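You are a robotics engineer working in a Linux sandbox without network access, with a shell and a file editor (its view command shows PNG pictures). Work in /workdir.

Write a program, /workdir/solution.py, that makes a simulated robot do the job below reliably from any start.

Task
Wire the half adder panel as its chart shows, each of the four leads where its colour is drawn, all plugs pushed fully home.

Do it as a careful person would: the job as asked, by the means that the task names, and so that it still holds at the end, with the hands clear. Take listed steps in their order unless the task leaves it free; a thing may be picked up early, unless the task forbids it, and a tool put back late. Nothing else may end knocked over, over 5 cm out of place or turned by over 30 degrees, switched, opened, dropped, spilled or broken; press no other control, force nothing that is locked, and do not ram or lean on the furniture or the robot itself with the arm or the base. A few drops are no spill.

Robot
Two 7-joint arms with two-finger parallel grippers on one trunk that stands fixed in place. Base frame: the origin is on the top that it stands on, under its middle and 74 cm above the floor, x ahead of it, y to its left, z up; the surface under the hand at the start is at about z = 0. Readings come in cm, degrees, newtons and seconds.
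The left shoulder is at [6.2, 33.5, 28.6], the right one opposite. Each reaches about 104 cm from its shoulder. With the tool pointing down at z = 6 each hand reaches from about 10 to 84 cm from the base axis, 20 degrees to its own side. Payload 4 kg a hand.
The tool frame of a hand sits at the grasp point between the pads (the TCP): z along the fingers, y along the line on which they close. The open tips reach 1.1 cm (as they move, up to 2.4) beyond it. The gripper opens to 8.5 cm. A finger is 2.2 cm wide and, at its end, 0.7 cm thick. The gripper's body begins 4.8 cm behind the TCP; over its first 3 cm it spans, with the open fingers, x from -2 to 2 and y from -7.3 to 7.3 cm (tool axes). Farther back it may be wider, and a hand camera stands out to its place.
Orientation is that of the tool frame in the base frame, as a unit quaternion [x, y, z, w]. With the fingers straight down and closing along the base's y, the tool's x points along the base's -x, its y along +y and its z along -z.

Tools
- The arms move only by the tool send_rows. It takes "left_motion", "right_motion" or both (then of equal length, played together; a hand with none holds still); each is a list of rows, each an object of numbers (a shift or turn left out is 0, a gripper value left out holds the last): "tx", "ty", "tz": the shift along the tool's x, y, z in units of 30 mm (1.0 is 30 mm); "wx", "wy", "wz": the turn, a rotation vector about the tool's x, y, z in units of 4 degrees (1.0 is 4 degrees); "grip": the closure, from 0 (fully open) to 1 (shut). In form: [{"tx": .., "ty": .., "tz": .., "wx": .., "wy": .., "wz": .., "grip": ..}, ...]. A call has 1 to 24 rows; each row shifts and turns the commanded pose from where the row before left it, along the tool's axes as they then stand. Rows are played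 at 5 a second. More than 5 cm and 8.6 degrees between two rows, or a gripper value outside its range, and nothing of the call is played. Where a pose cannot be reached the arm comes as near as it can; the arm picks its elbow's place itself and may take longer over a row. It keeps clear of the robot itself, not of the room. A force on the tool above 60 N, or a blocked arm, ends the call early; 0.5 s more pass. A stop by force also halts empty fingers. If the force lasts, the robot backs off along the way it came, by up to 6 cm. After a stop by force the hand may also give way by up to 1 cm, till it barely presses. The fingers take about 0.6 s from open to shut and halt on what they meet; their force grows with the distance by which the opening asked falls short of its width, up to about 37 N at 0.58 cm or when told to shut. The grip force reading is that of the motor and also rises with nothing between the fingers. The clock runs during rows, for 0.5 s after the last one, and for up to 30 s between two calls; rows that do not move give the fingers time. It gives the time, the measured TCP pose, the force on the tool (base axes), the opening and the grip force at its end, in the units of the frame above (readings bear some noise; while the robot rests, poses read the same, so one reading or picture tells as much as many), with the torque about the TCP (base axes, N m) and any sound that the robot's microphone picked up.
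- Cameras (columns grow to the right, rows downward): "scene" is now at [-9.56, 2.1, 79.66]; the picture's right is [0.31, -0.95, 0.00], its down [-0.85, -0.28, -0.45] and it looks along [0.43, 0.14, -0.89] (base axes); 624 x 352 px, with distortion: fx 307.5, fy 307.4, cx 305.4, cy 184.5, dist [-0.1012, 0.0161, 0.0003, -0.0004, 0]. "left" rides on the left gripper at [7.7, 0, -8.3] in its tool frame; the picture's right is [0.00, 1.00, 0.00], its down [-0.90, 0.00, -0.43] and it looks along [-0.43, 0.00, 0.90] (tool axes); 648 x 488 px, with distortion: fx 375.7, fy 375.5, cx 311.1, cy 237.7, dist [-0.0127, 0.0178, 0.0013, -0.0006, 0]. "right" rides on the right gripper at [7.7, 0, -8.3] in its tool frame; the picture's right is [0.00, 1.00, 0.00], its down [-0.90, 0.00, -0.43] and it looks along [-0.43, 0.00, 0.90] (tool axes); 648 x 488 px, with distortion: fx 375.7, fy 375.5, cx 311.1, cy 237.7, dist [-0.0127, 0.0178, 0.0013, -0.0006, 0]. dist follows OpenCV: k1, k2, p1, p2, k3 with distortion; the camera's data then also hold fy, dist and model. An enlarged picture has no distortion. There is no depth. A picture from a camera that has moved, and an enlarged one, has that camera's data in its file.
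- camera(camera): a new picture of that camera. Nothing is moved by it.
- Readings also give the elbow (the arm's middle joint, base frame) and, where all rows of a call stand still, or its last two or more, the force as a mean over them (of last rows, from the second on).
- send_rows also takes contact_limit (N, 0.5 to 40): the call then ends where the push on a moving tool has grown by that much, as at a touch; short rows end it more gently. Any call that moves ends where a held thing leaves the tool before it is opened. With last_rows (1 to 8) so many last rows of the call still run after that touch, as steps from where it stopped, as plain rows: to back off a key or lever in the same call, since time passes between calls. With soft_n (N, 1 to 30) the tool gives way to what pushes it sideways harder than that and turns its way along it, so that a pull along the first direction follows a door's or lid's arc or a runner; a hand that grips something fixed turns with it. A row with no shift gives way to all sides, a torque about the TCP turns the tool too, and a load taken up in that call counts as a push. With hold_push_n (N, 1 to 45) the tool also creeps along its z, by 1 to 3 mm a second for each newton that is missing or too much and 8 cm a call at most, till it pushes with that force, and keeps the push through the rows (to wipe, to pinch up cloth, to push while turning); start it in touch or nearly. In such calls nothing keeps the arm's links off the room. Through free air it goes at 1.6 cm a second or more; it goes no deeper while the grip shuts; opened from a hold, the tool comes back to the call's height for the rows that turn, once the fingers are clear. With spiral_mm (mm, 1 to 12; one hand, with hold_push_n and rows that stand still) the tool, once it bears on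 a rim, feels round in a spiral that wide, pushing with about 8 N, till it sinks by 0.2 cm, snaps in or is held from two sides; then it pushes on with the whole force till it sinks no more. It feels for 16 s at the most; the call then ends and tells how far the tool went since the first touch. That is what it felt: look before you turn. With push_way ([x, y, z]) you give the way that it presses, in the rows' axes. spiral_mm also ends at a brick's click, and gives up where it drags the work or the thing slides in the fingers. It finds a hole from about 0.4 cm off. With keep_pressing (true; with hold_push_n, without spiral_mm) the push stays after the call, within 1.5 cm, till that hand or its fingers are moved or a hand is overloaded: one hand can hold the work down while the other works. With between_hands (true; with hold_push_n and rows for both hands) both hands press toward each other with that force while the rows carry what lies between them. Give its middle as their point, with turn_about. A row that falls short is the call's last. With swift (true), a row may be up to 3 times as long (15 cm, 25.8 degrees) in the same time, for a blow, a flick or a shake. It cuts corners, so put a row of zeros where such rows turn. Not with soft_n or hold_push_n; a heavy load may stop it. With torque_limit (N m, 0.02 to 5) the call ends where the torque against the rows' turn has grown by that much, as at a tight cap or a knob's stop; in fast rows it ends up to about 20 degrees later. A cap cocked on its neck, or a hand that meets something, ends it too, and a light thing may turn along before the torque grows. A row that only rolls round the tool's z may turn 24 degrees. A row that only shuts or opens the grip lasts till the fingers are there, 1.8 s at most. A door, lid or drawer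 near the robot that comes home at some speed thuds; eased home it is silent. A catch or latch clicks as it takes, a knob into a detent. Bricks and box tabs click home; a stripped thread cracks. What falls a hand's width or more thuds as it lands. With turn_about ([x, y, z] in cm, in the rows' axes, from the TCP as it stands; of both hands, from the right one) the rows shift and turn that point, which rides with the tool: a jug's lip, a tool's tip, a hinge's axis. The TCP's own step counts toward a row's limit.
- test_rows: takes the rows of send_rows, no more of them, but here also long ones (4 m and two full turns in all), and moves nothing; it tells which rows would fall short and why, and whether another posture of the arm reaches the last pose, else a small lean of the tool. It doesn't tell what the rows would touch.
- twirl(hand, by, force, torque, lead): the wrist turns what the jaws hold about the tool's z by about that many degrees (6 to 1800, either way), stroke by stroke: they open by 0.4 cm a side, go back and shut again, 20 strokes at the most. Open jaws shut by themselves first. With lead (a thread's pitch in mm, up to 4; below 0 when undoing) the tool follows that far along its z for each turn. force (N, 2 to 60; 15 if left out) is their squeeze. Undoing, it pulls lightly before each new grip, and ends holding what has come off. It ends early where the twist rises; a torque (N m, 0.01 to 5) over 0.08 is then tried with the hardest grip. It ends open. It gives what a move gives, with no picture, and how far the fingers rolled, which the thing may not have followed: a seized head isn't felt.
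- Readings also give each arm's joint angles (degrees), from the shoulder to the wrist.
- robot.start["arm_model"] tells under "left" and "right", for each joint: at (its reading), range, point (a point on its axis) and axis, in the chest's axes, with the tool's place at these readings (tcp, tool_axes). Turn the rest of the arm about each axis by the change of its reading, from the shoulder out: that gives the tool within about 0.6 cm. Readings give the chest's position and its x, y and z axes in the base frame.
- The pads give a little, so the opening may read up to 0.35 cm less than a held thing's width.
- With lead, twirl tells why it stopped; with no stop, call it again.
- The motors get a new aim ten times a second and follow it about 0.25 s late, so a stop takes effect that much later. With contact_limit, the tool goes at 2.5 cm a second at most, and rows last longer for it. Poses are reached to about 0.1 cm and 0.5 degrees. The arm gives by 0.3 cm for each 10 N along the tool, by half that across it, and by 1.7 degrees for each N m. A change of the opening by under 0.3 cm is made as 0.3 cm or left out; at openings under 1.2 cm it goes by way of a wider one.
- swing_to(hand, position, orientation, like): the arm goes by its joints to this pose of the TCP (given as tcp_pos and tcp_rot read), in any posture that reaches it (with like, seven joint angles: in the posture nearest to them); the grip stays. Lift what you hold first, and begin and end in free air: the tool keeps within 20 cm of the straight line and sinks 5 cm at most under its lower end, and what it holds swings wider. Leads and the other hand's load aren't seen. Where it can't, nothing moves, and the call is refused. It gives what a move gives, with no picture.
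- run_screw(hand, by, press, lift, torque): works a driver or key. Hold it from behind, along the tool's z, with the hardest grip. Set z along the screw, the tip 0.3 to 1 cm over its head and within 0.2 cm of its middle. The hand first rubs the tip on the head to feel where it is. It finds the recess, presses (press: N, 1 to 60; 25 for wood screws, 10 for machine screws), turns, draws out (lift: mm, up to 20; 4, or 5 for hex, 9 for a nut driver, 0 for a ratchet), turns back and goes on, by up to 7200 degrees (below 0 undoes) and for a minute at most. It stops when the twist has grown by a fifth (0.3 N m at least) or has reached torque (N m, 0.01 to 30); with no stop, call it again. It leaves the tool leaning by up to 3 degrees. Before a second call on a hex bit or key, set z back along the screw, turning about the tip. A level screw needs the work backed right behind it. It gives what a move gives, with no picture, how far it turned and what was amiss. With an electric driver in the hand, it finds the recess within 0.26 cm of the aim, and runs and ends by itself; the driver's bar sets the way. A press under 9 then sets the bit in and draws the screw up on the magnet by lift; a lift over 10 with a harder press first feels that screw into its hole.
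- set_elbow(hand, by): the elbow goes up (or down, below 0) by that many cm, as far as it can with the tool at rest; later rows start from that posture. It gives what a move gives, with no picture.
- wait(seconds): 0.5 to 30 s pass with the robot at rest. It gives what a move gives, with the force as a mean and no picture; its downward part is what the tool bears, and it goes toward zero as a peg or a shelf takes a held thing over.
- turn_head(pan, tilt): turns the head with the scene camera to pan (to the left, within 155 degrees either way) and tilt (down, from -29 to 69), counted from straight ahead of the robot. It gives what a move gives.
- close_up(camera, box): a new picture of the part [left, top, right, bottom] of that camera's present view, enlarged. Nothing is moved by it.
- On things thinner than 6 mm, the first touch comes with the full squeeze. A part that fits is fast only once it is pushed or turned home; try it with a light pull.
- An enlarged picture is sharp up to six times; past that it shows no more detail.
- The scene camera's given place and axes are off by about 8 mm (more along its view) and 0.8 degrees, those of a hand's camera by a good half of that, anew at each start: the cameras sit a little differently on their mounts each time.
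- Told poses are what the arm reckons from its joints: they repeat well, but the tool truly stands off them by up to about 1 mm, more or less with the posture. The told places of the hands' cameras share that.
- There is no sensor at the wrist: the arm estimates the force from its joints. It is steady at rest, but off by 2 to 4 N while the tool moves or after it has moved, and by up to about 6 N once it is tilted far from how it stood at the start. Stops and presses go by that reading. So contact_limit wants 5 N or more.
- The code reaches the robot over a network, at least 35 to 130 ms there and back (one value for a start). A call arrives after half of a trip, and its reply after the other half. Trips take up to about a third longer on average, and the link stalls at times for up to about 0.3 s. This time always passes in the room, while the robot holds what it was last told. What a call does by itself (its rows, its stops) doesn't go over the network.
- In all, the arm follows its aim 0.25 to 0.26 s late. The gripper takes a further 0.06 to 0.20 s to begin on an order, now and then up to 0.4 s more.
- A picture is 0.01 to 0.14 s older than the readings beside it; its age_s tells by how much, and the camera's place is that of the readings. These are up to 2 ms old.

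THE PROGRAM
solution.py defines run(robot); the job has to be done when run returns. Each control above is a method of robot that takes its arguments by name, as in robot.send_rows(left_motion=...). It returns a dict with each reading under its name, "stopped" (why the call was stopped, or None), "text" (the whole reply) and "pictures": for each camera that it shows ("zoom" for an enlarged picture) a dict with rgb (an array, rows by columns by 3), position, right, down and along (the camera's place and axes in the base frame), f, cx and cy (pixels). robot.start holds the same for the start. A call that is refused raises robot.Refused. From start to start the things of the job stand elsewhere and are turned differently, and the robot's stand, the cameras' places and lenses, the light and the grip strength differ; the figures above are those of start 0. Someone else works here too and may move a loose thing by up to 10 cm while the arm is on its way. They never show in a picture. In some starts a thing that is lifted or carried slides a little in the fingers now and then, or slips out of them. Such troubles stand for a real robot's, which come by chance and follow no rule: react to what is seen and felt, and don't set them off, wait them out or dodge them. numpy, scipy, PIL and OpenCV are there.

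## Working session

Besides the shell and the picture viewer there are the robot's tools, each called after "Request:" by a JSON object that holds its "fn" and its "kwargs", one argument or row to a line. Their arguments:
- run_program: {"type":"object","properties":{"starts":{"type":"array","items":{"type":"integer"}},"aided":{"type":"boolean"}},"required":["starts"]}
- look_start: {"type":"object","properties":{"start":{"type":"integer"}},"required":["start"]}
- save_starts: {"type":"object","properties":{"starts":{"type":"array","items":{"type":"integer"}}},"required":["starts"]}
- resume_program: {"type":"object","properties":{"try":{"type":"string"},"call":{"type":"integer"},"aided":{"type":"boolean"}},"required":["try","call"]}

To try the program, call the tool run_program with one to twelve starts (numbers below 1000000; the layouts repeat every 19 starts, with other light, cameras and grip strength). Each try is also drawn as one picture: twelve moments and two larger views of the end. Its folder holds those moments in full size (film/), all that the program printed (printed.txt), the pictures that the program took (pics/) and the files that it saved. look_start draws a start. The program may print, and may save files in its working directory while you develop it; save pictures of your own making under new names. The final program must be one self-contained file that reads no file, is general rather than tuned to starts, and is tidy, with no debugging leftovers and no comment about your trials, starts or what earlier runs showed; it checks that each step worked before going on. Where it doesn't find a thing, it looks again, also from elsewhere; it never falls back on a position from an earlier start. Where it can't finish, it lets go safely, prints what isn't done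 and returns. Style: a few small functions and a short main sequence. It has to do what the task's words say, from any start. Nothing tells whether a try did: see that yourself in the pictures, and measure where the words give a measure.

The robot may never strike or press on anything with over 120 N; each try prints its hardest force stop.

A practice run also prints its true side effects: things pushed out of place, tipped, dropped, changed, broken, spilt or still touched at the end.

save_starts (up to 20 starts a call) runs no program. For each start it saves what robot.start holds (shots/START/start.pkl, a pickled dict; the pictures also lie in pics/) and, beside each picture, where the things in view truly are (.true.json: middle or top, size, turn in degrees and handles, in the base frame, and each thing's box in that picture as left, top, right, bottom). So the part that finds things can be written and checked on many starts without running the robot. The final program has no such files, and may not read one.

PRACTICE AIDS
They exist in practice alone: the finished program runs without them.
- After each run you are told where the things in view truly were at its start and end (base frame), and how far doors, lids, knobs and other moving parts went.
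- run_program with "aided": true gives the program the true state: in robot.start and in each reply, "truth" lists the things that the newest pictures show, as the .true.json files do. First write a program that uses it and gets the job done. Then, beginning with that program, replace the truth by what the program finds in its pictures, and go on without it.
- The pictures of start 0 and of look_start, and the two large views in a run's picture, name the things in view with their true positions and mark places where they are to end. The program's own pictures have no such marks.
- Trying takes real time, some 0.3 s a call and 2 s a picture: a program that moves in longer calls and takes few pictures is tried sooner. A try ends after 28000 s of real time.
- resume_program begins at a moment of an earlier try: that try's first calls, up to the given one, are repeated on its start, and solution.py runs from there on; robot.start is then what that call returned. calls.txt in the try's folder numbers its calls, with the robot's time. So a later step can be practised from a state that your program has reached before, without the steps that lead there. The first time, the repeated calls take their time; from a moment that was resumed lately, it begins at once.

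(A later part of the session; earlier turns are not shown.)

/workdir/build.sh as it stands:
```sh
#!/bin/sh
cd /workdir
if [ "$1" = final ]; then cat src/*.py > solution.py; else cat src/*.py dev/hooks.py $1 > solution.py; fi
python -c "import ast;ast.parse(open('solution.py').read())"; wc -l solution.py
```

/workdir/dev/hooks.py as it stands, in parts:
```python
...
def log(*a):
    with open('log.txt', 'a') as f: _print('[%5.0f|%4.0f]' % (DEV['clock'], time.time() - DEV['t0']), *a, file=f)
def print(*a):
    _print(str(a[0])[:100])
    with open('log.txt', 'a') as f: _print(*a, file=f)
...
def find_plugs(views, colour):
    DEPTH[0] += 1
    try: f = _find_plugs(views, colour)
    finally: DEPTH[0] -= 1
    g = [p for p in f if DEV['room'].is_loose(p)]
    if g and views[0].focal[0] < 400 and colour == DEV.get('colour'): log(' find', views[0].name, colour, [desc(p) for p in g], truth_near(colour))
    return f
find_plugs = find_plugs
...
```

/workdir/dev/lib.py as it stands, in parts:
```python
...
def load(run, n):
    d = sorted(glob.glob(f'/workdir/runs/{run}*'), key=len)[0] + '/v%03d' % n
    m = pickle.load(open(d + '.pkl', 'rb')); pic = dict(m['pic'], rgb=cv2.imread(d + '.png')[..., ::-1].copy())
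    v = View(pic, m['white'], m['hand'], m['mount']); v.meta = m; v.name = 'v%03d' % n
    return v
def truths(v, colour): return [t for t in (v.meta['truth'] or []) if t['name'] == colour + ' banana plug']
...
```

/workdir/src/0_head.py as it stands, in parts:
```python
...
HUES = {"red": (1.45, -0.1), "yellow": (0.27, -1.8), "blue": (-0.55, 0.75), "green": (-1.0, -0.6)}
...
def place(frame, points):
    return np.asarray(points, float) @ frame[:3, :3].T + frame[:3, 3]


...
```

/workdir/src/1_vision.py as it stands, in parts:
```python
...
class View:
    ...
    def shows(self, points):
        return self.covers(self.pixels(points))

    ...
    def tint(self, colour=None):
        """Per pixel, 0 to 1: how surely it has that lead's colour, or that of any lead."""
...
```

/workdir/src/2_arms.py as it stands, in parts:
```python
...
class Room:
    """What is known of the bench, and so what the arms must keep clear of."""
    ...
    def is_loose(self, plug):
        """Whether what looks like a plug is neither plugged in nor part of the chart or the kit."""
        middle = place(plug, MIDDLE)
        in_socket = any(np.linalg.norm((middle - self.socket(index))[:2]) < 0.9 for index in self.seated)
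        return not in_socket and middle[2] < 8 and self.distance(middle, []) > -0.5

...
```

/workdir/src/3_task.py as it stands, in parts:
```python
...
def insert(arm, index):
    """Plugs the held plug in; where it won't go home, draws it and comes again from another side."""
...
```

```bash
cd /workdir && cat src/3_task.py
```

```text
# ---------------------------------------------------------------- getting to know the bench

def viewpoint(point, distance, yaw, lean=0.0):
    """The tool's pose from which the camera sees a point clear of the fingers, leaning from straight above."""
    rotation = turn(UP, yaw) @ turn(EY, 191.5 + lean)
    return pose(point - rotation @ (CAMERA_AT + distance * turn(EY, -11.5) @ UP), rotation)


def scene_pictures(robot):
    yield robot.camera(camera="scene")["pictures"]["scene"]
    for pan, tilt in ((10, 55), (35, 60), (-10, 60), (20, 45)):
        robot.turn_head(pan=pan, tilt=tilt)
        yield robot.camera(camera="scene")["pictures"]["scene"]


def locate_panel(robot, arms):
    for picture in scene_pictures(robot):
        panel = find_panel(View(picture))
        if panel is not None:
            return panel
        for arm in arms:
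            arm.shift(5 * UP - 2 * EX)
    raise Setback("the panel was not found")


def learn_wiring(robot, room):
    """Notes where the chart stands and the colour that it draws at each socket."""
    for picture in scene_pictures(robot):
        panel = find_panel(View(picture))
        chart = panel is not None and read_chart(View(picture, white_of(View(picture), panel)), panel)
        if chart:
            room.chart, room.wiring = shifted(chart[0], -panel[:3, 3] * [1, 1, 0]), chart[1]
            return
    raise Setback("the chart could not be read")


def calibrate(arm):
    """Finds how the hand's camera really sits, and the panel's exact place; tells whether that worked."""
    room, views = arm.room, []
    for lean in (15, -15, 15, 0, -15, 15, 0):
        targets = [viewpoint(room.panel[:3, 3], 25, yaw, lean) for yaw in range(0, 360, 15)]
        paths = [[target @ pose([0, side, 0]) for side in (-6, 6)] for target in targets
                 if all(target[:3, 1] @ view.hand[:3, 1] < 0.6 for view in views[-4:])]
        with suppress(Setback):
            views += arm.look_along(paths, room.panel[:3, 3], 1.3)
            found = len(views) >= 6 and fit_mount(views, room.panel)
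            if found:
                arm.mount, room.panel = found
                arm.white = white_of(views[-1], room.panel)
                return True
    return False


def look_down(arms, spot, zoom):
    """Three views of a spot from above, taken by the handier arm."""
    above = np.clip(spot, [17, -99, 0], arms[0].room.panel[:3, 3] + [8, 19, 0])
    paths = [[viewpoint(above + size * corner, 42, yaw, lean) for corner in circle(3)] for size in (-6, 6)
             for yaw in (-105, -90, -75, 75, 90, 105) for lean in (-10, 0, 10)]
    return handiest(arms, paths).look_along(paths, spot, zoom)


def examine(arms, spot):
    """Looks closely round a spot and notes the exact poses of the loose plugs there."""
    views = look_down(arms, spot, 3.5)
    for colour in HUES:
        fits = [fit_plug(views, colour, rough) for rough in find_plugs(views, colour)[:4]]
        arms[0].room.note(views, colour, [settled(plug, views[0].eye) for plug, shares in fits if np.median(shares) > 0.4])


def search(arms, colour):
    """The loose plugs of one colour, looked for first where that lead was last seen."""
    room = arms[0].room
    middle = room.panel[:3, 3] * [1, 1, 0]
    last = np.mean([plug[1, 3] - middle[1] for plug in room.loose[colour]] or LOOKOUTS[:1])
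    for x, y in product((-6, 3), sorted(LOOKOUTS, key=lambda y: abs(y - np.clip(1.3 * last, -19, 16)))):
        room.views = look_down(arms, middle + [x, y, 0], 1)
        for name in HUES:
            room.note(room.views, name, find_plugs(room.views, name))
        rough, looked_at = list(room.loose[colour]), []
        for spot in [place(plug, MIDDLE) for plug in rough[:3]]:
            if all(np.linalg.norm(spot - other) > 4.5 for other in looked_at):
                examine(arms, spot)
                looked_at.append(spot)
        plugs = [plug for plug in room.loose[colour] if not any(plug is other for other in rough)]
        if plugs:
            return plugs
    raise Setback(f"no loose {colour} plug was found")


# ---------------------------------------------------------------- taking a plug and laying it down

def grasp(tilt, flipped=False, roll=0.0, depth=0.5):
    """The tool's pose in the plug's frame, leaning from square to the plug toward its cord.

    The fingertips reach past the plug's axis by depth.
    """
    rotation = turn(EY, tilt - 90) @ turn(UP, 180 * flipped)
    tip = FINGER_TIP @ rotation.T
    return pose(rotation=turn(UP, roll)) @ pose([-depth - tip[:, 0].min(), 0, -1.37 - tip[:, 2].mean()], rotation)


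def way_down(low):
    """Poses from high above down to this one, with no shift along the line on which the fingers close."""
    up = UP - low[2, 1] * low[:3, 1]
    return [shifted(low, share * max(HOVER - low[2, 3], 8) * up / max(up[2], 0.5)) for share in (1, 0.6, 0.25, 0)]


def pick_paths(plug, holds):
    """Two ways to the plug for each hold; they begin a little aside, where the camera gets a second view."""
    paths = [way_down(plug @ hold) for hold in holds]
    return [[path[0] @ pose([-3.5, side, -3.0])] + path for path in paths for side in (-4, 4)]


def socket_ways(room, index, hold):
    """Paths into a socket from every side that end with the hand drawn back, the socket, and each path's cost."""
    socket = room.socket(index)
    homes = [pose(socket, turn(UP, side) @ PIN_DOWN) @ hold for side in range(0, 360, 15)]
    paths = [way_down(home) + [home @ pose([0, 0, -4])] for home in homes]
    return paths, socket, [room.crowding(socket, home) for home in homes]


def rolls(plug):
    """From which sides a plug may be taken: from above if it lies, from all round if it stands."""
    return range(0, 360, 30) if abs(plug[2, 2]) > 0.6 else [0]


def plan_pick(arms, plugs, index):
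    """The best arm, plug, holds and stances from which the plug can go straight on into the socket, or None."""
    plans = []
    for arm in sorted(arms, key=lambda arm: arm.parked):
        for tilt, penalty in ((45, 0), (50, 10), (40, 25)):
            ends, end_costs, _ = arm.stances(*socket_ways(arm.room, index, grasp(tilt)))
            for plug in plugs if len(ends) else []:
                holds = [grasp(tilt, roll=roll) for roll in rolls(plug)]
                goals, costs, indices = arm.stances(pick_paths(plug, holds), plug[:3, 3])
                costs = 3 * (costs + (end_costs + effort(goals[:, None], ends)).min(1))
                total = (costs + effort(arm.q, goals)).min(initial=np.inf) / 3 + penalty + SWITCH_COST * arm.parked
                plans.append((total, arm, plug, holds, (goals, costs, indices)))
        if min([plan[0] for plan in plans], default=np.inf) < 2 * SWITCH_COST:
            break
    return best_of(plans)


def plan_rescue(arms, plugs):
    """Like plan_pick, but with any hold that will lift one of the plugs."""
    plans = []
    for arm, plug in product(arms, plugs):
        holds = [grasp(tilt, flipped, roll, 0.3) for tilt in (30, 15, 0, -15, -30, -45) for flipped in (False, True)
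                 for roll in {*rolls(plug), -15, 15}]
        goals, costs, indices = arm.stances(pick_paths(plug, holds), plug[:3, 3])
        costs = costs + 200 * np.abs([hold[0, 1] for hold in holds])[indices // 2]
        total = (costs + effort(arm.q, goals) / 3).min(initial=np.inf) + SWITCH_COST * arm.parked
        plans.append((total, arm, plug, holds, (goals, 3 * costs, indices)))
    return best_of(plans)


def best_of(plans):
    plans = [plan for plan in plans if plan[0] < np.inf]
    return min(plans, key=lambda plan: plan[0] + 2 * plan[1].room.whim(1))[1:] if plans else None


def close_in(arm, colour, known, hold):
    """Comes down to just over a plug, following it by sight; gives its pose as seen last."""
    plug, views = known, [arm.look(place(known, MIDDLE), 2.5)]
    for stage in (0, 2, 2, 2):
        if arm.move(way_down(plug @ hold)[stage], contact_limit=12):
            raise Setback("something is in the way above the plug")
        views.append(arm.look(place(plug, MIDDLE), 2.2))
        seen, shares = fit_plug(views, colour, plug, (0.2, 0.5, 0.5, 8, 2, 1, 0.03))
        share = shares[-1]
        if share < 0.5:
            # The hand may have brushed the cord, which swings the plug round.
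            views = views[-1:]
            swung = [plug @ pose(MIDDLE, turn(EX, angle)) @ pose(-MIDDLE) for angle in (0, 15, -15, 30, -30)]
            seen, share = best_fit(views[0], colour, swung, (0.02, 0.7, 0.7, 10, 1, 1, 0.03))
        before, plug = plug, seen if abs(seen[2, 2]) > 0.6 else settled(seen, views[-1].eye)
        still = np.abs(place(plug, BODY) - place(before, BODY)).max() < 0.4
        if share < 0.35 or not (still or arm.has_room([shifted(plug @ hold, 0.3 * UP)], known[:3, 3])[0]):
            break
        if stage and still:
            return plug
    raise Setback(f"the {colour} plug is not where it was seen")


def pick(colour, arm, plug, holds, stances):
    """Takes a loose plug and lifts it."""
    arm.other.park()
    hold = holds[arm.travel(*stances) // 2]
    known, plug = plug, close_in(arm, colour, plug, hold)
    if arm.move(plug @ hold, 0.3, contact_limit=8):
        arm.shift(0.1 * UP)
    for _ in range(2):
        held = np.linalg.inv(arm.tcp) @ plug
        if np.linalg.norm(np.linalg.inv(held)[:3, 3] - hold[:3, 3]) > 0.55:
            raise Setback("the fingers did not get round the plug")
        arm.grip(1.0)
        if arm.has_plug:
            break
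        arm.grip(JAWS_OPEN)
        arm.shift(0.3 * UP)
    else:
        raise Setback("the fingers did not close on the plug alone")
    # The pads centre the plug and turn two of its flats toward themselves.
    face, pin = held[:3, 3] * [1, 0, 1], unit(held[:3, 2] * [1, 0, 1])
    arm.lead, arm.hold = colour, np.linalg.inv(pose(face, axes_of(pin, pin[0] * EY)))
    if arm.move(way_down(arm.tcp)[0], contact_limit=20) or not arm.has_plug:
        raise Setback("the plug did not come up with the hand")
    arm.room.loose[colour] = [other for other in arm.room.loose[colour] if other is not known]


def resting_poses(arm, anchor):
    """Poses for a plug on free table; first those that are near the hand and point away from the panel."""
    room, rods = arm.room, arm.room.rods()
    middle = room.panel[:3, 3] * [1, 1, 0]
    spots = middle + np.mgrid[-22:9:3, -31:26:3, 0.6:1].T.reshape(-1, 3)
    plugs = [lying_pose(spot, pin) for spot, pin in product(spots, circle(12))
             if anchor is None or np.linalg.norm(spot - 1.5 * pin - anchor) < CORD_REACH - 2]
    plugs.sort(key=lambda plug: np.linalg.norm(plug[:2, 3] - arm.tcp[:2, 3]) - 20 * unit(plug[:3, 3] - middle) @ plug[:3, 2]
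               + 0.1 * room.whim(1))
    for plug in plugs:
        patch = place(plug, np.mgrid[-0.3:0, -2:2.1:0.25, -4:1.6:0.25].T.reshape(-1, 3))
        if room.distance(patch + UP, rods).min() > 1.2:
            yield plug, room.is_bare(patch)


def handy_poses(arms, arm, anchor, index, swerves):
    """Resting poses from which a plug can be taken to a socket, even if it swerves by these angles."""
    takers = [each for each in arms if len(each.stances(*socket_ways(arm.room, index, grasp(45)))[0])]

    def is_handy(plug):
        return any(each.stances(pick_paths(plug, [grasp(45)]))[1].min(initial=np.inf) < 60 for each in takers)

    for plug, bare in resting_poses(arm, anchor):
        if (bare or len(swerves) < 2) and all(is_handy(plug @ pose(rotation=turn(EX, angle))) for angle in swerves):
            yield plug


def lay_down(arms, arm, index):
    """Lays the held plug where it is easy to take, else on any free spot, else on what is under it."""
    low = shifted(arm.tcp, -arm.tcp[2, 3] * UP)
    for swerves in ((0, 20, -20), (0,), ()):
        paths = (way_down(plug @ arm.hold) for plug in handy_poses(arms, arm, arm.room.anchor(arm.lead), index, swerves))
        with suppress(Setback):
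            low = arm.visit(list(islice((path for path in paths if len(arm.stances([path])[0])), 6)))[-1]
            break
    if arm.has_plug:
        arm.move(shifted(low, 0.1 * UP), contact_limit=8)
    withdraw(arm)


def hoist(arms, arm, index):
    """Lifts the held plug till the lead's other one hangs over a handy spot, and lets that down there."""
    room, socket = arm.room, arm.room.socket(index)
    turns = [path[0][:3, :3] for path in socket_ways(room, index, arm.hold)[0]]
    room.loose[arm.lead] = []
    for swerves in ((0, 25, -25), (0,), ()):
        # The plug comes down on its pin and falls over toward the hand, which leaves for the socket.
        plugs = list(islice((plug for plug in handy_poses(arms, arm, socket, room.partner(index), swerves)
                             if unit(plug[:2, 3] - socket[:2]) @ plug[:2, 2] > 0.9), 4))
        paths = [[pose(plug[:3, 3] + share * (socket - plug[:3, 3]) + height * UP, rotation)
                  for share, height in ((0, 33), (0, 25.5), (0.35, 17.5))] for plug in plugs for rotation in turns]
        with suppress(Setback):
            chosen = arm.travel(*arm.stances(paths))
            arm.call("wait", seconds=2)
            for target in paths[chosen][1:]:
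                arm.move(target, 1.0)
            room.loose[arm.lead] = [plugs[chosen // len(turns)]]
            return


def withdraw(arm):
    """Lets go and draws the hand back and up."""
    arm.lead = None
    arm.grip(JAWS_OPEN)
    if arm.tcp[2, 3] < HOVER - 2:
        arm.move(arm.tcp @ pose([0, 0, -4]), contact_limit=8)
        if arm.shift((HOVER + 1 - arm.tcp[2, 3]) * UP, contact_limit=8):
            # A cord has caught on the hand; wider jaws and another way out let it slip off.
            arm.shift(-1.0 * UP, contact_limit=8)
            arm.grip(0.4)
            arm.move(arm.tcp @ pose([0, 0, -3]), contact_limit=12)
            arm.grip(JAWS_OPEN)
            arm.shift((HOVER + 1 - arm.tcp[2, 3]) * UP, contact_limit=30)


def fetch(arms, index):
    """Takes a loose plug so that it can go into the socket, first getting it to lie handier if need be; gives the arm."""
    room = arms[0].room
    colour, partner = room.wiring[index], room.partner(index)
    for _ in range(4):
        plugs = search(arms, colour)
        if plan := plan_pick(arms, plugs, index):
            pick(colour, *plan)
            return plan[0]
        if plan := plan_rescue(arms, plugs):
            pick(colour, *plan)
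            lay_down(arms, plan[0], index)
        elif partner in room.seated:
            arm = take_seated(arms, partner)
            draw_out(arm)
            hoist(arms, arm, partner)
            insert(arm, partner)
    raise Setback(f"no {colour} plug lies so that it can be plugged in")


# ---------------------------------------------------------------- plugging in

def check_hold(arm):
    """Looks how the plug sits between the fingers now; gives the view."""
    if not arm.has_plug:
        raise Setback("the plug has slipped from the fingers")
    view = arm.look(place(arm.plug, 0.6 * UP), 3.2)
    arm.hold = np.linalg.inv(fit_held(view, arm.lead, arm.plug)) @ arm.tcp
    return view


def sight_socket(views, guess):
    """The point nearest to the lines of sight to a socket, drawn gently toward the guess."""
    weights = np.diag([0.02, 0.02, 0.3])
    pulls = weights @ guess
    for view in views:
        middle = socket_middle(view, guess)
        if middle is not None:
            ray = unit(middle - view.eye)
            across = np.eye(3) - np.outer(ray, ray)
            weights, pulls = weights + across, pulls + across @ middle
    return np.linalg.solve(weights, pulls)


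def bring_over(arm, index, shunned):
    """Carries the held plug to just over a socket, about upright; gives the socket's place as seen from there.

    If it can, the hand avoids pointing the shunned way.
    """
    for _ in range(2):
        paths, socket, costs = socket_ways(arm.room, index, arm.hold)
        arm.visit(paths, socket, [cost + 300 * (path[0][:3, 2] @ shunned > 0.9) for path, cost in zip(paths, costs)])
        check_hold(arm)
        if arm.tilt < 9:
            break
    views = [arm.look(socket, 3)]
    arm.aim(socket + 2.2 * UP, contact_limit=12)
    return sight_socket(views + [arm.look(socket, 3)], socket)


def clear_socket(arm, socket):
    """Lowers the pin over a socket, and with it pushes aside any cord that the plug might come to stand on."""
    arm.aim(socket + 0.4 * UP, contact_limit=12)
    view = check_hold(arm)
    beside_pin = place(arm.plug, np.mgrid[0:1, -0.7:0.71:0.1, 0.3:1.85:0.1].T.reshape(-1, 3))
    if np.mean(view.sample(view.tint(), beside_pin) > 0.5) > 0.03:
        sweep(arm, socket + 0.1 * UP)


def sweep(arm, middle):
    """Strokes outward with the pin on four sides, each as far as there is room."""
    arm.aim(middle, contact_limit=8)
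    for way in circle(4) @ axes_of(UP, arm.tcp[:3, 1]).T:
        steps = [shifted(arm.tcp, middle - arm.tip + reach * way) for reach in np.arange(0.5, 3.1, 0.5)]
        reach = 0.5 * np.cumprod(arm.has_room(steps)).sum()
        if reach > 0.9:
            arm.aim(middle + reach * way, contact_limit=8)
            arm.aim(middle, contact_limit=8)


def straighten(arm, socket):
    """Turns the hand to stand the held plug upright, if there is room for that; tells whether it is about upright."""
    upright = axes_of(-UP, arm.tcp[:3, 1])
    if arm.tilt > 3 and arm.has_room([pose(socket, upright) @ arm.hold])[0]:
        arm.move(pose(socket + (PIN + 0.4) * UP, upright) @ arm.hold, contact_limit=12)
    return arm.tilt < 9


def enter(arm, socket):
    """Feels for the hole along the camera's line of sight, where the tip's place is least sure; tells if it went in."""
    ahead = unit(arm.tcp[:3, 2] * [1, 1, 0])
    for offset in (0, 0, 0.17, -0.17, 0.34, -0.34):
        arm.aim(socket + 0.4 * UP, contact_limit=12)
        check_hold(arm)
        if not straighten(arm, socket):
            break
        for height in (0.3, 0.2):
            arm.aim(socket + height * UP + offset * ahead, contact_limit=12)
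        arm.unloaded = arm.reading("contact_force")
        arm.shift(-0.85 * UP, 0.07, contact_limit=11)
        check_hold(arm)
        if arm.tip[2] < socket[2] - 0.24 and arm.tilt < 12:
            arm.shift((arm.tip - place(arm.plug, MIDDLE)) * [1, 1, 0])
            return True
        arm.shift(0.6 * UP)
    return False


def grip_standing(arm, index, face):
    """Closes the open fingers on the plug that stands in a socket."""
    arm.hold = grasp(np.degrees(np.arcsin(-arm.tcp[2, 2])))
    arm.move(pose(face, axes_of(-UP, arm.tcp[:3, 1])) @ arm.hold, contact_limit=12)
    arm.unloaded = arm.reading("contact_force")
    arm.grip(1.0)
    if arm.has_plug or arm.reading("gripper_width") < 1:
        arm.room.seated.remove(index)
    if not arm.has_plug:
        raise Setback("the fingers did not close on a plug in the socket")
    arm.lead = arm.room.wiring[index]


def push_home(arm, index, socket):
    """Pushes the held plug into the socket it stands in and leaves it; false, still holding it, if it stays high."""
    rise = PIN
    for force, allowance in PUSHES:
        arm.bear(force)
        arm.bear(0)
        arm.grip(JAWS_OPEN)
        arm.room.seated.add(index)
        view = arm.look(socket + 1.5 * UP, 2.2)
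        before, rise = rise, np.fmin(*(rise_of(view, arm.lead, socket, part) for part in (BODY, TAIL)))
        # A plug that cords hide is pushed twice and then left to the last inspection.
        if rise < allowance or np.isnan([before, rise]).all():
            withdraw(arm)
            return True
        grip_standing(arm, index, socket + np.nan_to_num(rise) * UP)
        if rise > max(0.15, before - 0.05):
            break
    return False


def draw_out(arm):
    arm.shift(1.8 * UP, 0.3)
    arm.shift((HOVER - arm.tcp[2, 3]) * UP, contact_limit=20)


def insert(arm, index):
    """Plugs the held plug in; where it won't go home, draws it and comes again from another side."""
    shunned = np.zeros(3)
    for _ in range(2):
        socket = bring_over(arm, index, shunned)
        clear_socket(arm, socket)
        if enter(arm, socket) and push_home(arm, index, socket):
            return
        draw_out(arm)
        shunned = arm.tcp[:3, 2]
    raise Setback("the plug does not go home")


def take_seated(arms, index):
    """Grips the plug that stands in a socket; gives the arm."""
    room = arms[0].room
    ways = socket_ways(room, index, grasp(45))
    arm = handiest(arms, *ways)
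    arm.move(arm.visit(*ways)[-1], contact_limit=12)
    grip_standing(arm, index, room.socket(index))
    return arm


def plug_in(arms, index):
    """Gets a plug home in a socket: the one that stands there already, or else a loose one."""
    room = arms[0].room
    if index in room.seated:
        arm = take_seated(arms, index)
        if push_home(arm, index, room.socket(index)):
            return
        draw_out(arm)
    else:
        arm = fetch(arms, index)
        other_end = room.loose[arm.lead]
        if other_end and room.anchor(arm.lead) is None and not plan_pick(arms, other_end, room.partner(index)):
            hoist(arms, arm, index)
    insert(arm, index)


def recover(arms, index):
    """After a setback: lays down what a hand still holds and takes the hands up."""
    for arm in arms:
        with suppress(Setback):
            if arm.lead and arm.has_plug:
                if arm.tcp[2, 3] < HOVER - 2:
                    draw_out(arm)
                lay_down(arms, arm, index)
            elif not arm.parked:
                withdraw(arm)


def wire(arms, index):
    """Plugs one socket, and starts over in another way after a setback."""
    room = arms[0].room
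    for room.setbacks in range(TRIES):
        try:
            plug_in(arms, index)
            break
        except Setback as setback:
            print(f"{SOCKET_NAMES[index]}: {setback}")
            recover(arms, index)
    room.setbacks = 0


def inspect(arms, allowance):
    """Looks along the panel from its side; gives the sockets whose plugs are not seen to be home."""
    room = arms[0].room
    middle = room.panel[:3, 3] + 1.5 * UP
    paths = [[viewpoint(middle, 28, yaw + swerve, lean) for swerve in (-16, 0, 16)]
             for yaw in (-105, -90, -75, 75, 90, 105) for lean in (-48, -40, 40)]
    rises = [levelled([rise_of(view, colour, room.socket(index)) for index, colour in enumerate(room.wiring)])
             for view in handiest(arms, paths).look_along(paths, middle, 2.4)]
    rises = np.ma.median(np.ma.masked_invalid(rises), 0).filled(PIN)
    return [index for index in ORDER if rises[index] > allowance or index not in room.seated]


# ---------------------------------------------------------------- the job

def get_ready(robot, arms):
    """Finds the panel and reads the chart; gives the arms that can work at the panel."""
    room = arms[0].room
    room.panel = locate_panel(robot, arms)
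    for arm in arms:
        arm.grip(JAWS_OPEN)
        arm.park()
    learn_wiring(robot, room)
    workers = [arm for arm in arms if calibrate(arm)]
    if not workers:
        raise Setback("neither hand's camera could make out the sockets")
    return workers


def run(robot):
    readings, room, undone = dict(robot.start), Room(), ORDER
    arms = [Arm(robot, side, readings, room) for side in ("left", "right")]
    arms[0].other, arms[1].other = arms[1], arms[0]
    try:
        workers = get_ready(robot, arms)
        for allowance in ALLOWANCES:
            for index in undone:
                wire(workers, index)
            undone = inspect(workers, allowance)
            if not undone:
                break
        for arm in arms:
            arm.park()
    except Setback as setback:
        print(f"Stopped: {setback}")
    print(f"Not seen to be home: {', '.join(SOCKET_NAMES[i] for i in undone)}" if undone else "All eight plugs are home.")
```

```bash
cd /workdir && cat dev/hooks.py && cat dev/sum.sh && ls runs | tail -20 && nproc && free -g
```

```text
# ================================================================ development hooks
import pickle, time, os
np.set_printoptions(precision=2, suppress=True, linewidth=200)
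DEV = dict(n=0, truth=None, clock=0, t0=time.time())
_print = print
def log(*a):
    with open('log.txt', 'a') as f: _print('[%5.0f|%4.0f]' % (DEV['clock'], time.time() - DEV['t0']), *a, file=f)
def print(*a):
    _print(str(a[0])[:100])
    with open('log.txt', 'a') as f: _print(*a, file=f)
LIMIT = 2600
def restore(robot, run, n, colour=None):
    import types
    start = pickle.load(open('/workdir/shots/%s/start.pkl' % run.split('start')[1], 'rb'))
    now = dict(robot.start); readings = dict(start); room = Room()
    fake = types.SimpleNamespace(start=start)
    arms = [Arm(fake, side, readings, room) for side in ('left', 'right')]
    arms[0].other, arms[1].other = arms[1], arms[0]
    readings.update(now); readings.update(robot.wait(seconds=0.5))
    for k in range(1, n + 1):
        m = pickle.load(open('/workdir/runs/%s/v%03d.pkl' % (run, k), 'rb'))
        arm = arms[m['side'] == 'right']; arm.mount, arm.white = m['mount'], m['white']
    room.panel, room.chart, room.seated = m['panel'], m['chart'], set(m['seated']); room.wiring = 'red yellow blue green red blue yellow green'.split()
    for a in arms: a.robot = robot; a.parked = a.tcp[2, 3] > 60
    DEV.update(room=room, colour=colour)
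    if colour:
        arm.lead, arm.hold = colour, grasp(45)
        for _ in range(2): check_hold(arm)
    return arms, arm, room
def desc(p):
    a = p[:3, 2]; return f"c={place(p,[0,0,-1.1])} yaw={(np.degrees(np.arctan2(a[1],a[0]))+90+180)%360-180:.1f} tilt={np.degrees(np.arccos(np.clip(-a[2],-1,1))):.1f}"
def truth_near(colour, p=None):
    T = [t for t in (DEV['truth'] or []) if t['name'] == colour + ' banana plug']
    if p is not None: T = sorted(T, key=lambda t: np.linalg.norm(t['centre'] - place(p, [0, 0, -1.1])))[:1]
    return ' TRUE ' + '; '.join(f"{t['centre']} {t['yaw']} {t['tilt']}" for t in T) if T else ''
_call = Arm.call
def call(self, control, **k):
    try: r = _call(self, control, **k)
    except Setback as e: log('NOTE refused', str(e)[:60], self.q.round(), np.round(k.get('like', 0))); raise
    DEV['clock'] = self.readings.get('clock', 0)
    if DEV['clock'] > LIMIT: raise SystemExit('time cap')
    if r.get('truth') is not None: DEV['truth'] = r['truth']
    DEV['calls'] = DEV.get('calls', 0) + 1
    if r.get('stopped'): log('  STOP', self.side, control, r['stopped'][:150], self.q, self.tcp[:3, 3])
    if control == 'swing_to':
        d = np.abs(self.q - k['like']).max()
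        if d > 8: log('  swing off', np.array(k['like']), self.q)
    for line in r.get('text', '').split('\n'):
        if 'out of reach' in line or 'sound' in line or 'heard' in line: log('  TEXT', line[:200], r.get('heard'))
    return r
Arm.call = call
_look = Arm.look
def look(self, at, zoom):
    DEV['room'] = self.room; v = _look(self, at, zoom); DEV['n'] += 1; v.name = 'v%03d' % DEV['n']
    pic = dict(v.picture); pic.pop('rgb')
    cv2.imwrite(v.name + '.png', v.picture['rgb'][..., ::-1], [cv2.IMWRITE_PNG_COMPRESSION, 1])
    pickle.dump(dict(pic=pic, white=self.white, hand=self.tcp, mount=self.mount, truth=DEV['truth'], panel=self.room.panel,
                     chart=self.room.chart, seated=set(self.room.seated), side=self.side), open(v.name + '.pkl', 'wb'))
    return v
Arm.look = look
_travel = Arm.travel
def travel(self, goals, costs, indices):
    i = _travel(self, goals, costs, indices); log(' travel', self.side, 'n', len(goals), 'i', i, 'q', self.q.round(), 'tcp', self.tcp[:3, 3].round(1)); return i
Arm.travel = travel
_grip = Arm.grip
def grip(self, c):
    _grip(self, c); w = self.reading('gripper_width')
    if c > 0.9: log(' grip', w, self.reading('gripper_force'), 'F', self.reading('contact_force'), 'tcp', self.tcp[:3, 3])
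    return w
Arm.grip = grip
DEPTH = [0]
_fit_plug = fit_plug
def fit_plug(views, colour, guess, *a, **k):
    p, s = _fit_plug(views, colour, guess, *a, **k)
    if not DEPTH[0] and (a or colour == DEV.get('colour')):
        d = np.linalg.inv(guess) @ p
        log(' fit', [v.name for v in views], np.array(s), desc(p), 'd', d[:3, 3], Rotation.from_matrix(d[:3, :3]).as_rotvec(degrees=True)[:2].round(1), truth_near(colour, p))
    return p, s
_find_plugs = find_plugs
def find_plugs(views, colour):
    DEPTH[0] += 1
    try: f = _find_plugs(views, colour)
    finally: DEPTH[0] -= 1
    g = [p for p in f if DEV['room'].is_loose(p)]
    if g and views[0].focal[0] < 400 and colour == DEV.get('colour'): log(' find', views[0].name, colour, [desc(p) for p in g], truth_near(colour))
    return f
find_plugs = find_plugs
def traced(name, show=lambda r: '', before=None):
    f = globals()[name]
    def g(*a, **k):
        if before: log(name, before(*a, **k))
        r = f(*a, **k)
        if show: log(' ' + name + ' ->', show(r))
        return r
    globals()[name] = g
traced('locate_panel', lambda r: r[:3, 3])
traced('learn_wiring', None)
traced('fit_mount', lambda r: r and (r[0][:3, 3], Rotation.from_matrix(r[0][:3, :3]).as_rotvec(degrees=True), r[1][:3, 3], np.degrees(r[1][1, 0]).round(2)))
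traced('plug_in', None, lambda arms, i: (DEV.update(colour=arms[0].room.wiring[i]), f'======== {DEV["colour"]} {i} cpu {time.process_time():.0f}')[1])
traced('plan_pick', lambda r: r and (r[0].side, desc(r[1])))
traced('plan_rescue', lambda r: r and (r[0].side, desc(r[1])))
traced('lay_down', None, lambda *a: '')
traced('take_seated', None, lambda arms, i: 'NOTE %d' % i)
traced('draw_out', None, lambda *a: 'NOTE')
traced('sweep', None, lambda *a: 'NOTE')
traced('sight_socket', lambda r: r)
_hoist = hoist
def hoist(arms, arm, index):
    log('hoist NOTE'); _hoist(arms, arm, index); log(' hoisted', [desc(p) for p in arm.room.loose[arm.lead]])
def quiet(f, *a):
    DEPTH[0] += 1
    try: return f(*a)
    finally: DEPTH[0] -= 1
_fit_held = fit_held
def fit_held(view, colour, guess):
    p = quiet(_fit_held, view, colour, guess); ih = np.linalg.inv(view.hand)
    log(' held', view.name, desc(p), 'pitch %.1f' % np.degrees(np.arcsin(p[:3, 2] @ unit((p[:3, 3] - view.eye) * [1, 1, 0]))), 'd', (np.linalg.inv(guess) @ p)[:3, 3], truth_near(colour, p))
    return p
def true_rise(colour, socket):
    T = [t for t in (DEV['truth'] or []) if t['name'] == colour + ' banana plug' and np.linalg.norm((t['centre'] - socket)[:2]) < 1]
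    return T[0]['centre'][2] - 4.5 if T else np.nan
_rise_of = rise_of
def rise_of(view, colour, socket, part=BODY):
    r = quiet(_rise_of, view, colour, socket, part)
    if DEV.get('rises') is not None: DEV['rises'].append((r, true_rise(colour, socket)))
    elif part is TAIL: log('  tail %.2f' % r)
    else: log('NOTE rise %.2f (%.1f)' % (r, true_rise(colour, socket)), view.name)
    return r
_inspect = inspect
def inspect(arms, allowance):
    log('inspect'); DEV['rises'] = []
    try: r = _inspect(arms, allowance)
    finally: R, DEV['rises'] = np.array(DEV['rises']), None
    log(' rises', 'v%03d' % DEV['n'], '\n', R[:, 0].reshape(-1, 8), '\n  lev', np.nanmedian([levelled(x) for x in R[:, 0].reshape(-1, 8)], 0).round(3), '\n  true', R[-8:, 1]); log('NOTE undone', r, 'true', np.round(R[-8:, 1], 1))
    return r
_enter = enter
def enter(arm, socket):
    r = _enter(arm, socket); log(' entered', r, (arm.tip - socket), 'F', arm.reading('contact_force') - arm.unloaded); return r
_withdraw = withdraw
def withdraw(arm):
    if arm.lead is not None: log(' release', desc(arm.plug), 'F', arm.reading('contact_force'))
    _withdraw(arm); log(' withdrawn F', arm.reading('contact_force'))
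_bear = Arm.bear
def bear(arm, force):
    n = DEV['calls']; _bear(arm, force); log(' bear', force, 'n', DEV['calls'] - n, 'F', arm.reading('contact_force') - arm.unloaded, 'tcp', arm.tcp[:3, 3]) if force else None
Arm.bear = bear
#!/bin/sh
# short digest of a run's log
for d in "$@"; do f=$d/log.txt; [ -f $f ] || f=$d/printed.txt; echo "--- $d"
grep -E "plug_in|^[A-Z]|STOP|TEXT|lay_down|inspect|NOTE" $f | sed -E 's/^\[ *([0-9]+)\| *[0-9]+\] +/\1 /; s/plug_in ======== /\n/; s/ cpu [0-9]+//; s/STOP (left|right) (send_rows|swing_to) stopped( in row [0-9]+)? \((left|right) hand\): /STOP /; s/the force on the tool changed by as much as was asked.*/touch/; s/TEXT heard: ([a-z]+) .*/\1/; s/; the commanded.*//' | sed -E "s/NOTE refused.*/ref/; s/NOTE //; s/ NOTE//; s/ v[0-9]+$//; s/TEXT (left|right) hand out of reach.*/reach/" | cut -c1-90 | tr '\n' '|' | sed -E 's/[0-9]+ \|([a-z]+ [0-9])/\n\1/g'; echo; done
017_start18
017_start2
017_start6
018_start18
018_start6
019_start1
019_start10
019_start11
019_start12
019_start14
019_start16
019_start3
019_start4
019_start5
019_start7
019_start8
019_start9
020_start7
021_start10
022_start7
2
               total        used        free      shared  buff/cache   available
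Mem:               3           0           3           0           0           3
Swap:              0           0           0
```

```bash
cd /workdir && cat dev/lib.py && cat dev/k25.py && diff <(cat src_v5/1_vision.py) src/1_vision.py
```

```text
import glob, pickle, json, time, sys
exec(''.join(open(f).read() for f in sorted(glob.glob('/workdir/src/*.py'))))
np.set_printoptions(precision=2, suppress=True, linewidth=180)
def hand_of(s, h): return pose(s[h + '_tcp_pos'], Rotation.from_quat(s[h + '_tcp_rot']).as_matrix())
def draw(view, plugs, zoom=1, gamma=0.7):
    im = (255 * np.clip(view.picture['rgb'] / 255, 0, 1) ** gamma).astype(np.uint8)
    im = cv2.resize(im, None, fx=zoom, fy=zoom, interpolation=cv2.INTER_CUBIC)
    px = lambda P: ((view.pixels(P) + 0.5) * zoom - 0.5)
    for p in plugs:
        h = cv2.convexHull(px(place(p, BODY)).astype(np.float32))
        cv2.polylines(im, [(h * 16).astype(np.int32)], True, (0, 255, 255), 1, cv2.LINE_AA, 4)
        a, b = (px(place(p, [[0, 0, 0], [0, 0, PIN]])) * 16).astype(int)
        cv2.line(im, tuple(a), tuple(b), (255, 0, 255), 1, cv2.LINE_AA, 4)
    return im
def sheet(ims, cols, name='/workdir/pics/m.png'):
    h, w = max(i.shape[0] for i in ims), max(i.shape[1] for i in ims)
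    W = np.zeros((h * -(-len(ims) // cols), w * cols, 3), np.uint8)
    for k, i in enumerate(ims): W[h * (k // cols):h * (k // cols) + i.shape[0], w * (k % cols):w * (k % cols) + i.shape[1]] = i
    cv2.imwrite(name, W[..., ::-1])
def desc(p):
    a = p[:3, 2]; return f"c={place(p,[0,0,-1.1])} yaw={(np.degrees(np.arctan2(a[1],a[0]))+90+180)%360-180:.1f} tilt={np.degrees(np.arccos(-a[2])):.1f}"
def load(run, n):
    d = sorted(glob.glob(f'/workdir/runs/{run}*'), key=len)[0] + '/v%03d' % n
    m = pickle.load(open(d + '.pkl', 'rb')); pic = dict(m['pic'], rgb=cv2.imread(d + '.png')[..., ::-1].copy())
    v = View(pic, m['white'], m['hand'], m['mount']); v.meta = m; v.name = 'v%03d' % n
    return v
def truths(v, colour): return [t for t in (v.meta['truth'] or []) if t['name'] == colour + ' banana plug']
def truth_pose(t):
    a=np.radians(t['yaw']-90); ph=np.radians(t['tilt']); pin=np.array([np.cos(a)*np.sin(ph),np.sin(a)*np.sin(ph),-np.cos(ph)])
    return lying_pose(np.array(t['centre'])+1.1*pin,pin)
import sys,re; sys.path.insert(0,'dev')
from lib import *
for run,n,col in [('019_start4',n,'yellow') for n in (98,101,106,109,114,117)]:
    V=[load(run,n+k) for k in range(3)]
    f=find_plugs(V,col); print(run,n,V[0].focal[0],[desc(p) for p in f], [(t['centre'],t['yaw']) for t in truths(V[0],col)])
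    if V[0].focal[0]>400:
        for p in f: q,s=fit_plug(V,col,p); print('   ',desc(q),s)
166,168c166,168
< def find_edges(view, colour, plug, reach, nose):
<     """Pixels where the colour ends, within reach of a plug's outline, or of the front of its nose."""
<     corners, sides, normals = silhouette(view, place(plug, NOSE if nose else BODY))
---
> def find_edges(view, colour, plug, reach, part):
>     """Pixels where the colour ends, within reach of the outline of a plug's body, nose or tail."""
>     corners, sides, normals = silhouette(view, place(plug, part))
185c185
<     return edges[(drop.max(1) > 0) & view.covers(edges) & (in_front | (not nose))]
---
>     return edges[(drop.max(1) > 0) & view.covers(edges) & np.where(in_front, part is not TAIL, part is not NOSE)]
188c188
< def fit_plug(views, colour, guess, slack=(1, 1, 1, 15, 15, 1, 0.03), nose=False):
---
> def fit_plug(views, colour, guess, slack=(1, 1, 1, 15, 15, 1, 0.03), part=BODY):
198c198
<         points = place(moved(x), NOSE if nose else BODY)
---
>         points = place(moved(x), part)
208c208
<     x, reaches = np.zeros(7), (0.5, 0.25, 0.1, 0.04, 0.02) if nose else (0.45, 0.45, 0.2, 0.1)
---
>     x, reaches = np.zeros(7), (0.5, 0.25, 0.1, 0.04, 0.02) if part is NOSE else (0.45, 0.45, 0.2, 0.1)
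210c210
<         outlines = [find_edges(view, colour, moved(x), reach, nose) for view in views]
---
>         outlines = [find_edges(view, colour, moved(x), reach, part) for view in views]
215c215
< def best_fit(view, colour, guesses, slack, nose=False):
---
> def best_fit(view, colour, guesses, slack, part=BODY):
217c217
<     fits = [fit_plug([view], colour, guess, slack, nose) for guess in guesses]
---
>     fits = [fit_plug([view], colour, guess, slack, part) for guess in guesses]
227c227
<     plug, share = best_fit(view, colour, rolled, (0.1, 0.07, 0.5, 0.7, 10, 20, 0.008), nose=True)
---
>     plug, share = best_fit(view, colour, rolled, (0.1, 0.07, 0.5, 0.7, 10, 20, 0.008), NOSE)
231c231
< def rise_of(view, colour, socket):
---
> def rise_of(view, colour, socket, part=BODY):
235c235
<     plug, share = best_fit(view, colour, guesses, (0.02, 0.1, 0.5, 1.5, 1, 1, 0.03))
---
>     plug, share = best_fit(view, colour, guesses, (0.02, 0.1, 0.5, 1.5, 1, 1, 0.03), part)
265,266c265,268
<     mask = cv2.morphologyEx((view.tint(colour) > 0.5).astype(np.uint8), cv2.MORPH_CLOSE, np.ones((3, 3)))
<     depth = cv2.distanceTransform(mask, cv2.DIST_L2, 5)
---
>     # The wide closing bridges another lead's cord that lies across the plug.
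>     own, any_lead = (cv2.morphologyEx((tint > 0.5).astype(np.uint8), cv2.MORPH_CLOSE, np.ones((2 * int(gap * scale) + 3,) * 2))
>                      for tint, gap in ((view.tint(colour), 0.3), (view.tint(), 0.04)))
>     depth = cv2.distanceTransform(own & any_lead, cv2.DIST_L2, 5)
303c305
<     if gap > 0.3:
---
>     if gap > 0.6:
```

```bash
cd /workdir && cat > dev/k26.py <<'EOF'
import sys,re; sys.path.insert(0,'dev')
import lib
from lib import *
new=lib.thick_spots
def old(view, colour):
    scale = view.focal[0] / (view.eye[2] - 2) * abs(view.frame[2, 2])
    mask = cv2.morphologyEx((view.tint(colour) > 0.5).astype(np.uint8), cv2.MORPH_CLOSE, np.ones((3, 3)))
    depth = cv2.distanceTransform(mask, cv2.DIST_L2, 5)
    count, labels, stats, _ = cv2.connectedComponentsWithStats((depth > 0.33 * scale).astype(np.uint8))
    for i in range(1, count):
        area = stats[i, cv2.CC_STAT_AREA] / scale ** 2
        if 0.25 < area < 9:
            spots = np.argwhere(labels == i)[:, ::-1].astype(float)
            yield spots.mean(0)
            if area > 2.2:
                yield from spots[np.linspace(0, len(spots) - 1, 8).astype(int)[1:-1]]
tot={'old':np.zeros(4),'new':np.zeros(4)}
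for run in sys.argv[1:]:
    ns=sorted(set(int(m) for m in re.findall(r' find v(\d+)',open(f'runs/{run}/log.txt').read())))
    for n in ns[::3]:
        V=[load(run,n+k) for k in range(3)]
        room=Room(); m=V[0].meta; room.panel,room.chart,room.seated=m['panel'],m['chart'],m['seated']
        for col in HUES:
            T=[np.array(t['centre']) for t in truths(V[-1],col) if t['centre'][2]<4.2 and all(v.shows(np.array(t['centre'])) for v in V)]
            res={}
            for name,f in (('old',old),('new',new)):
                lib.thick_spots=f; t0=time.time()
                P=[place(p,[0,0,-1.1]) for p in lib.find_plugs(V,col) if room.is_loose(p)]
                hit=sum(any(np.linalg.norm((p-t)[:2])<1.2 for p in P) for t in T)
                allT=[np.array(t['centre']) for t in truths(V[-1],col)]
                fp=sum(not any(np.linalg.norm((p-t)[:2])<1.2 for t in allT) for p in P)
                tot[name]+=[len(T),hit,fp,time.time()-t0]; res[name]=(hit,fp)
            if res['old']!=res['new']: print(run,n,col,len(T),res,flush=True)
print(tot)
EOF
(timeout 560 python dev/k26.py 019_start1 019_start3 019_start4 019_start5 019_start7 019_start8 > /tmp/a.txt 2>&1 &
timeout 560 python dev/k26.py 019_start9 019_start10 019_start11 019_start12 019_start14 019_start16 > /tmp/b.txt 2>&1; wait); cat /tmp/a.txt /tmp/b.txt
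```

```text
019_start7 100 green 1 {'old': (1, 0), 'new': (1, 1)}
019_start7 154 green 2 {'old': (2, 1), 'new': (2, 0)}
{'old': array([74.  , 71.  ,  7.  , 64.91]), 'new': array([74.  , 71.  ,  7.  , 65.38])}
{'old': array([69.  , 62.  ,  0.  , 62.08]), 'new': array([69.  , 62.  ,  0.  , 64.67])}
```

```bash
cd /workdir && cp -r src src_v6 && ./build.sh && df -h /workdir | tail -1 && du -sh runs
```

```text
1512 solution.py
/dev/vda        252G  7.1G   75G   9% /
5.6G	runs
```

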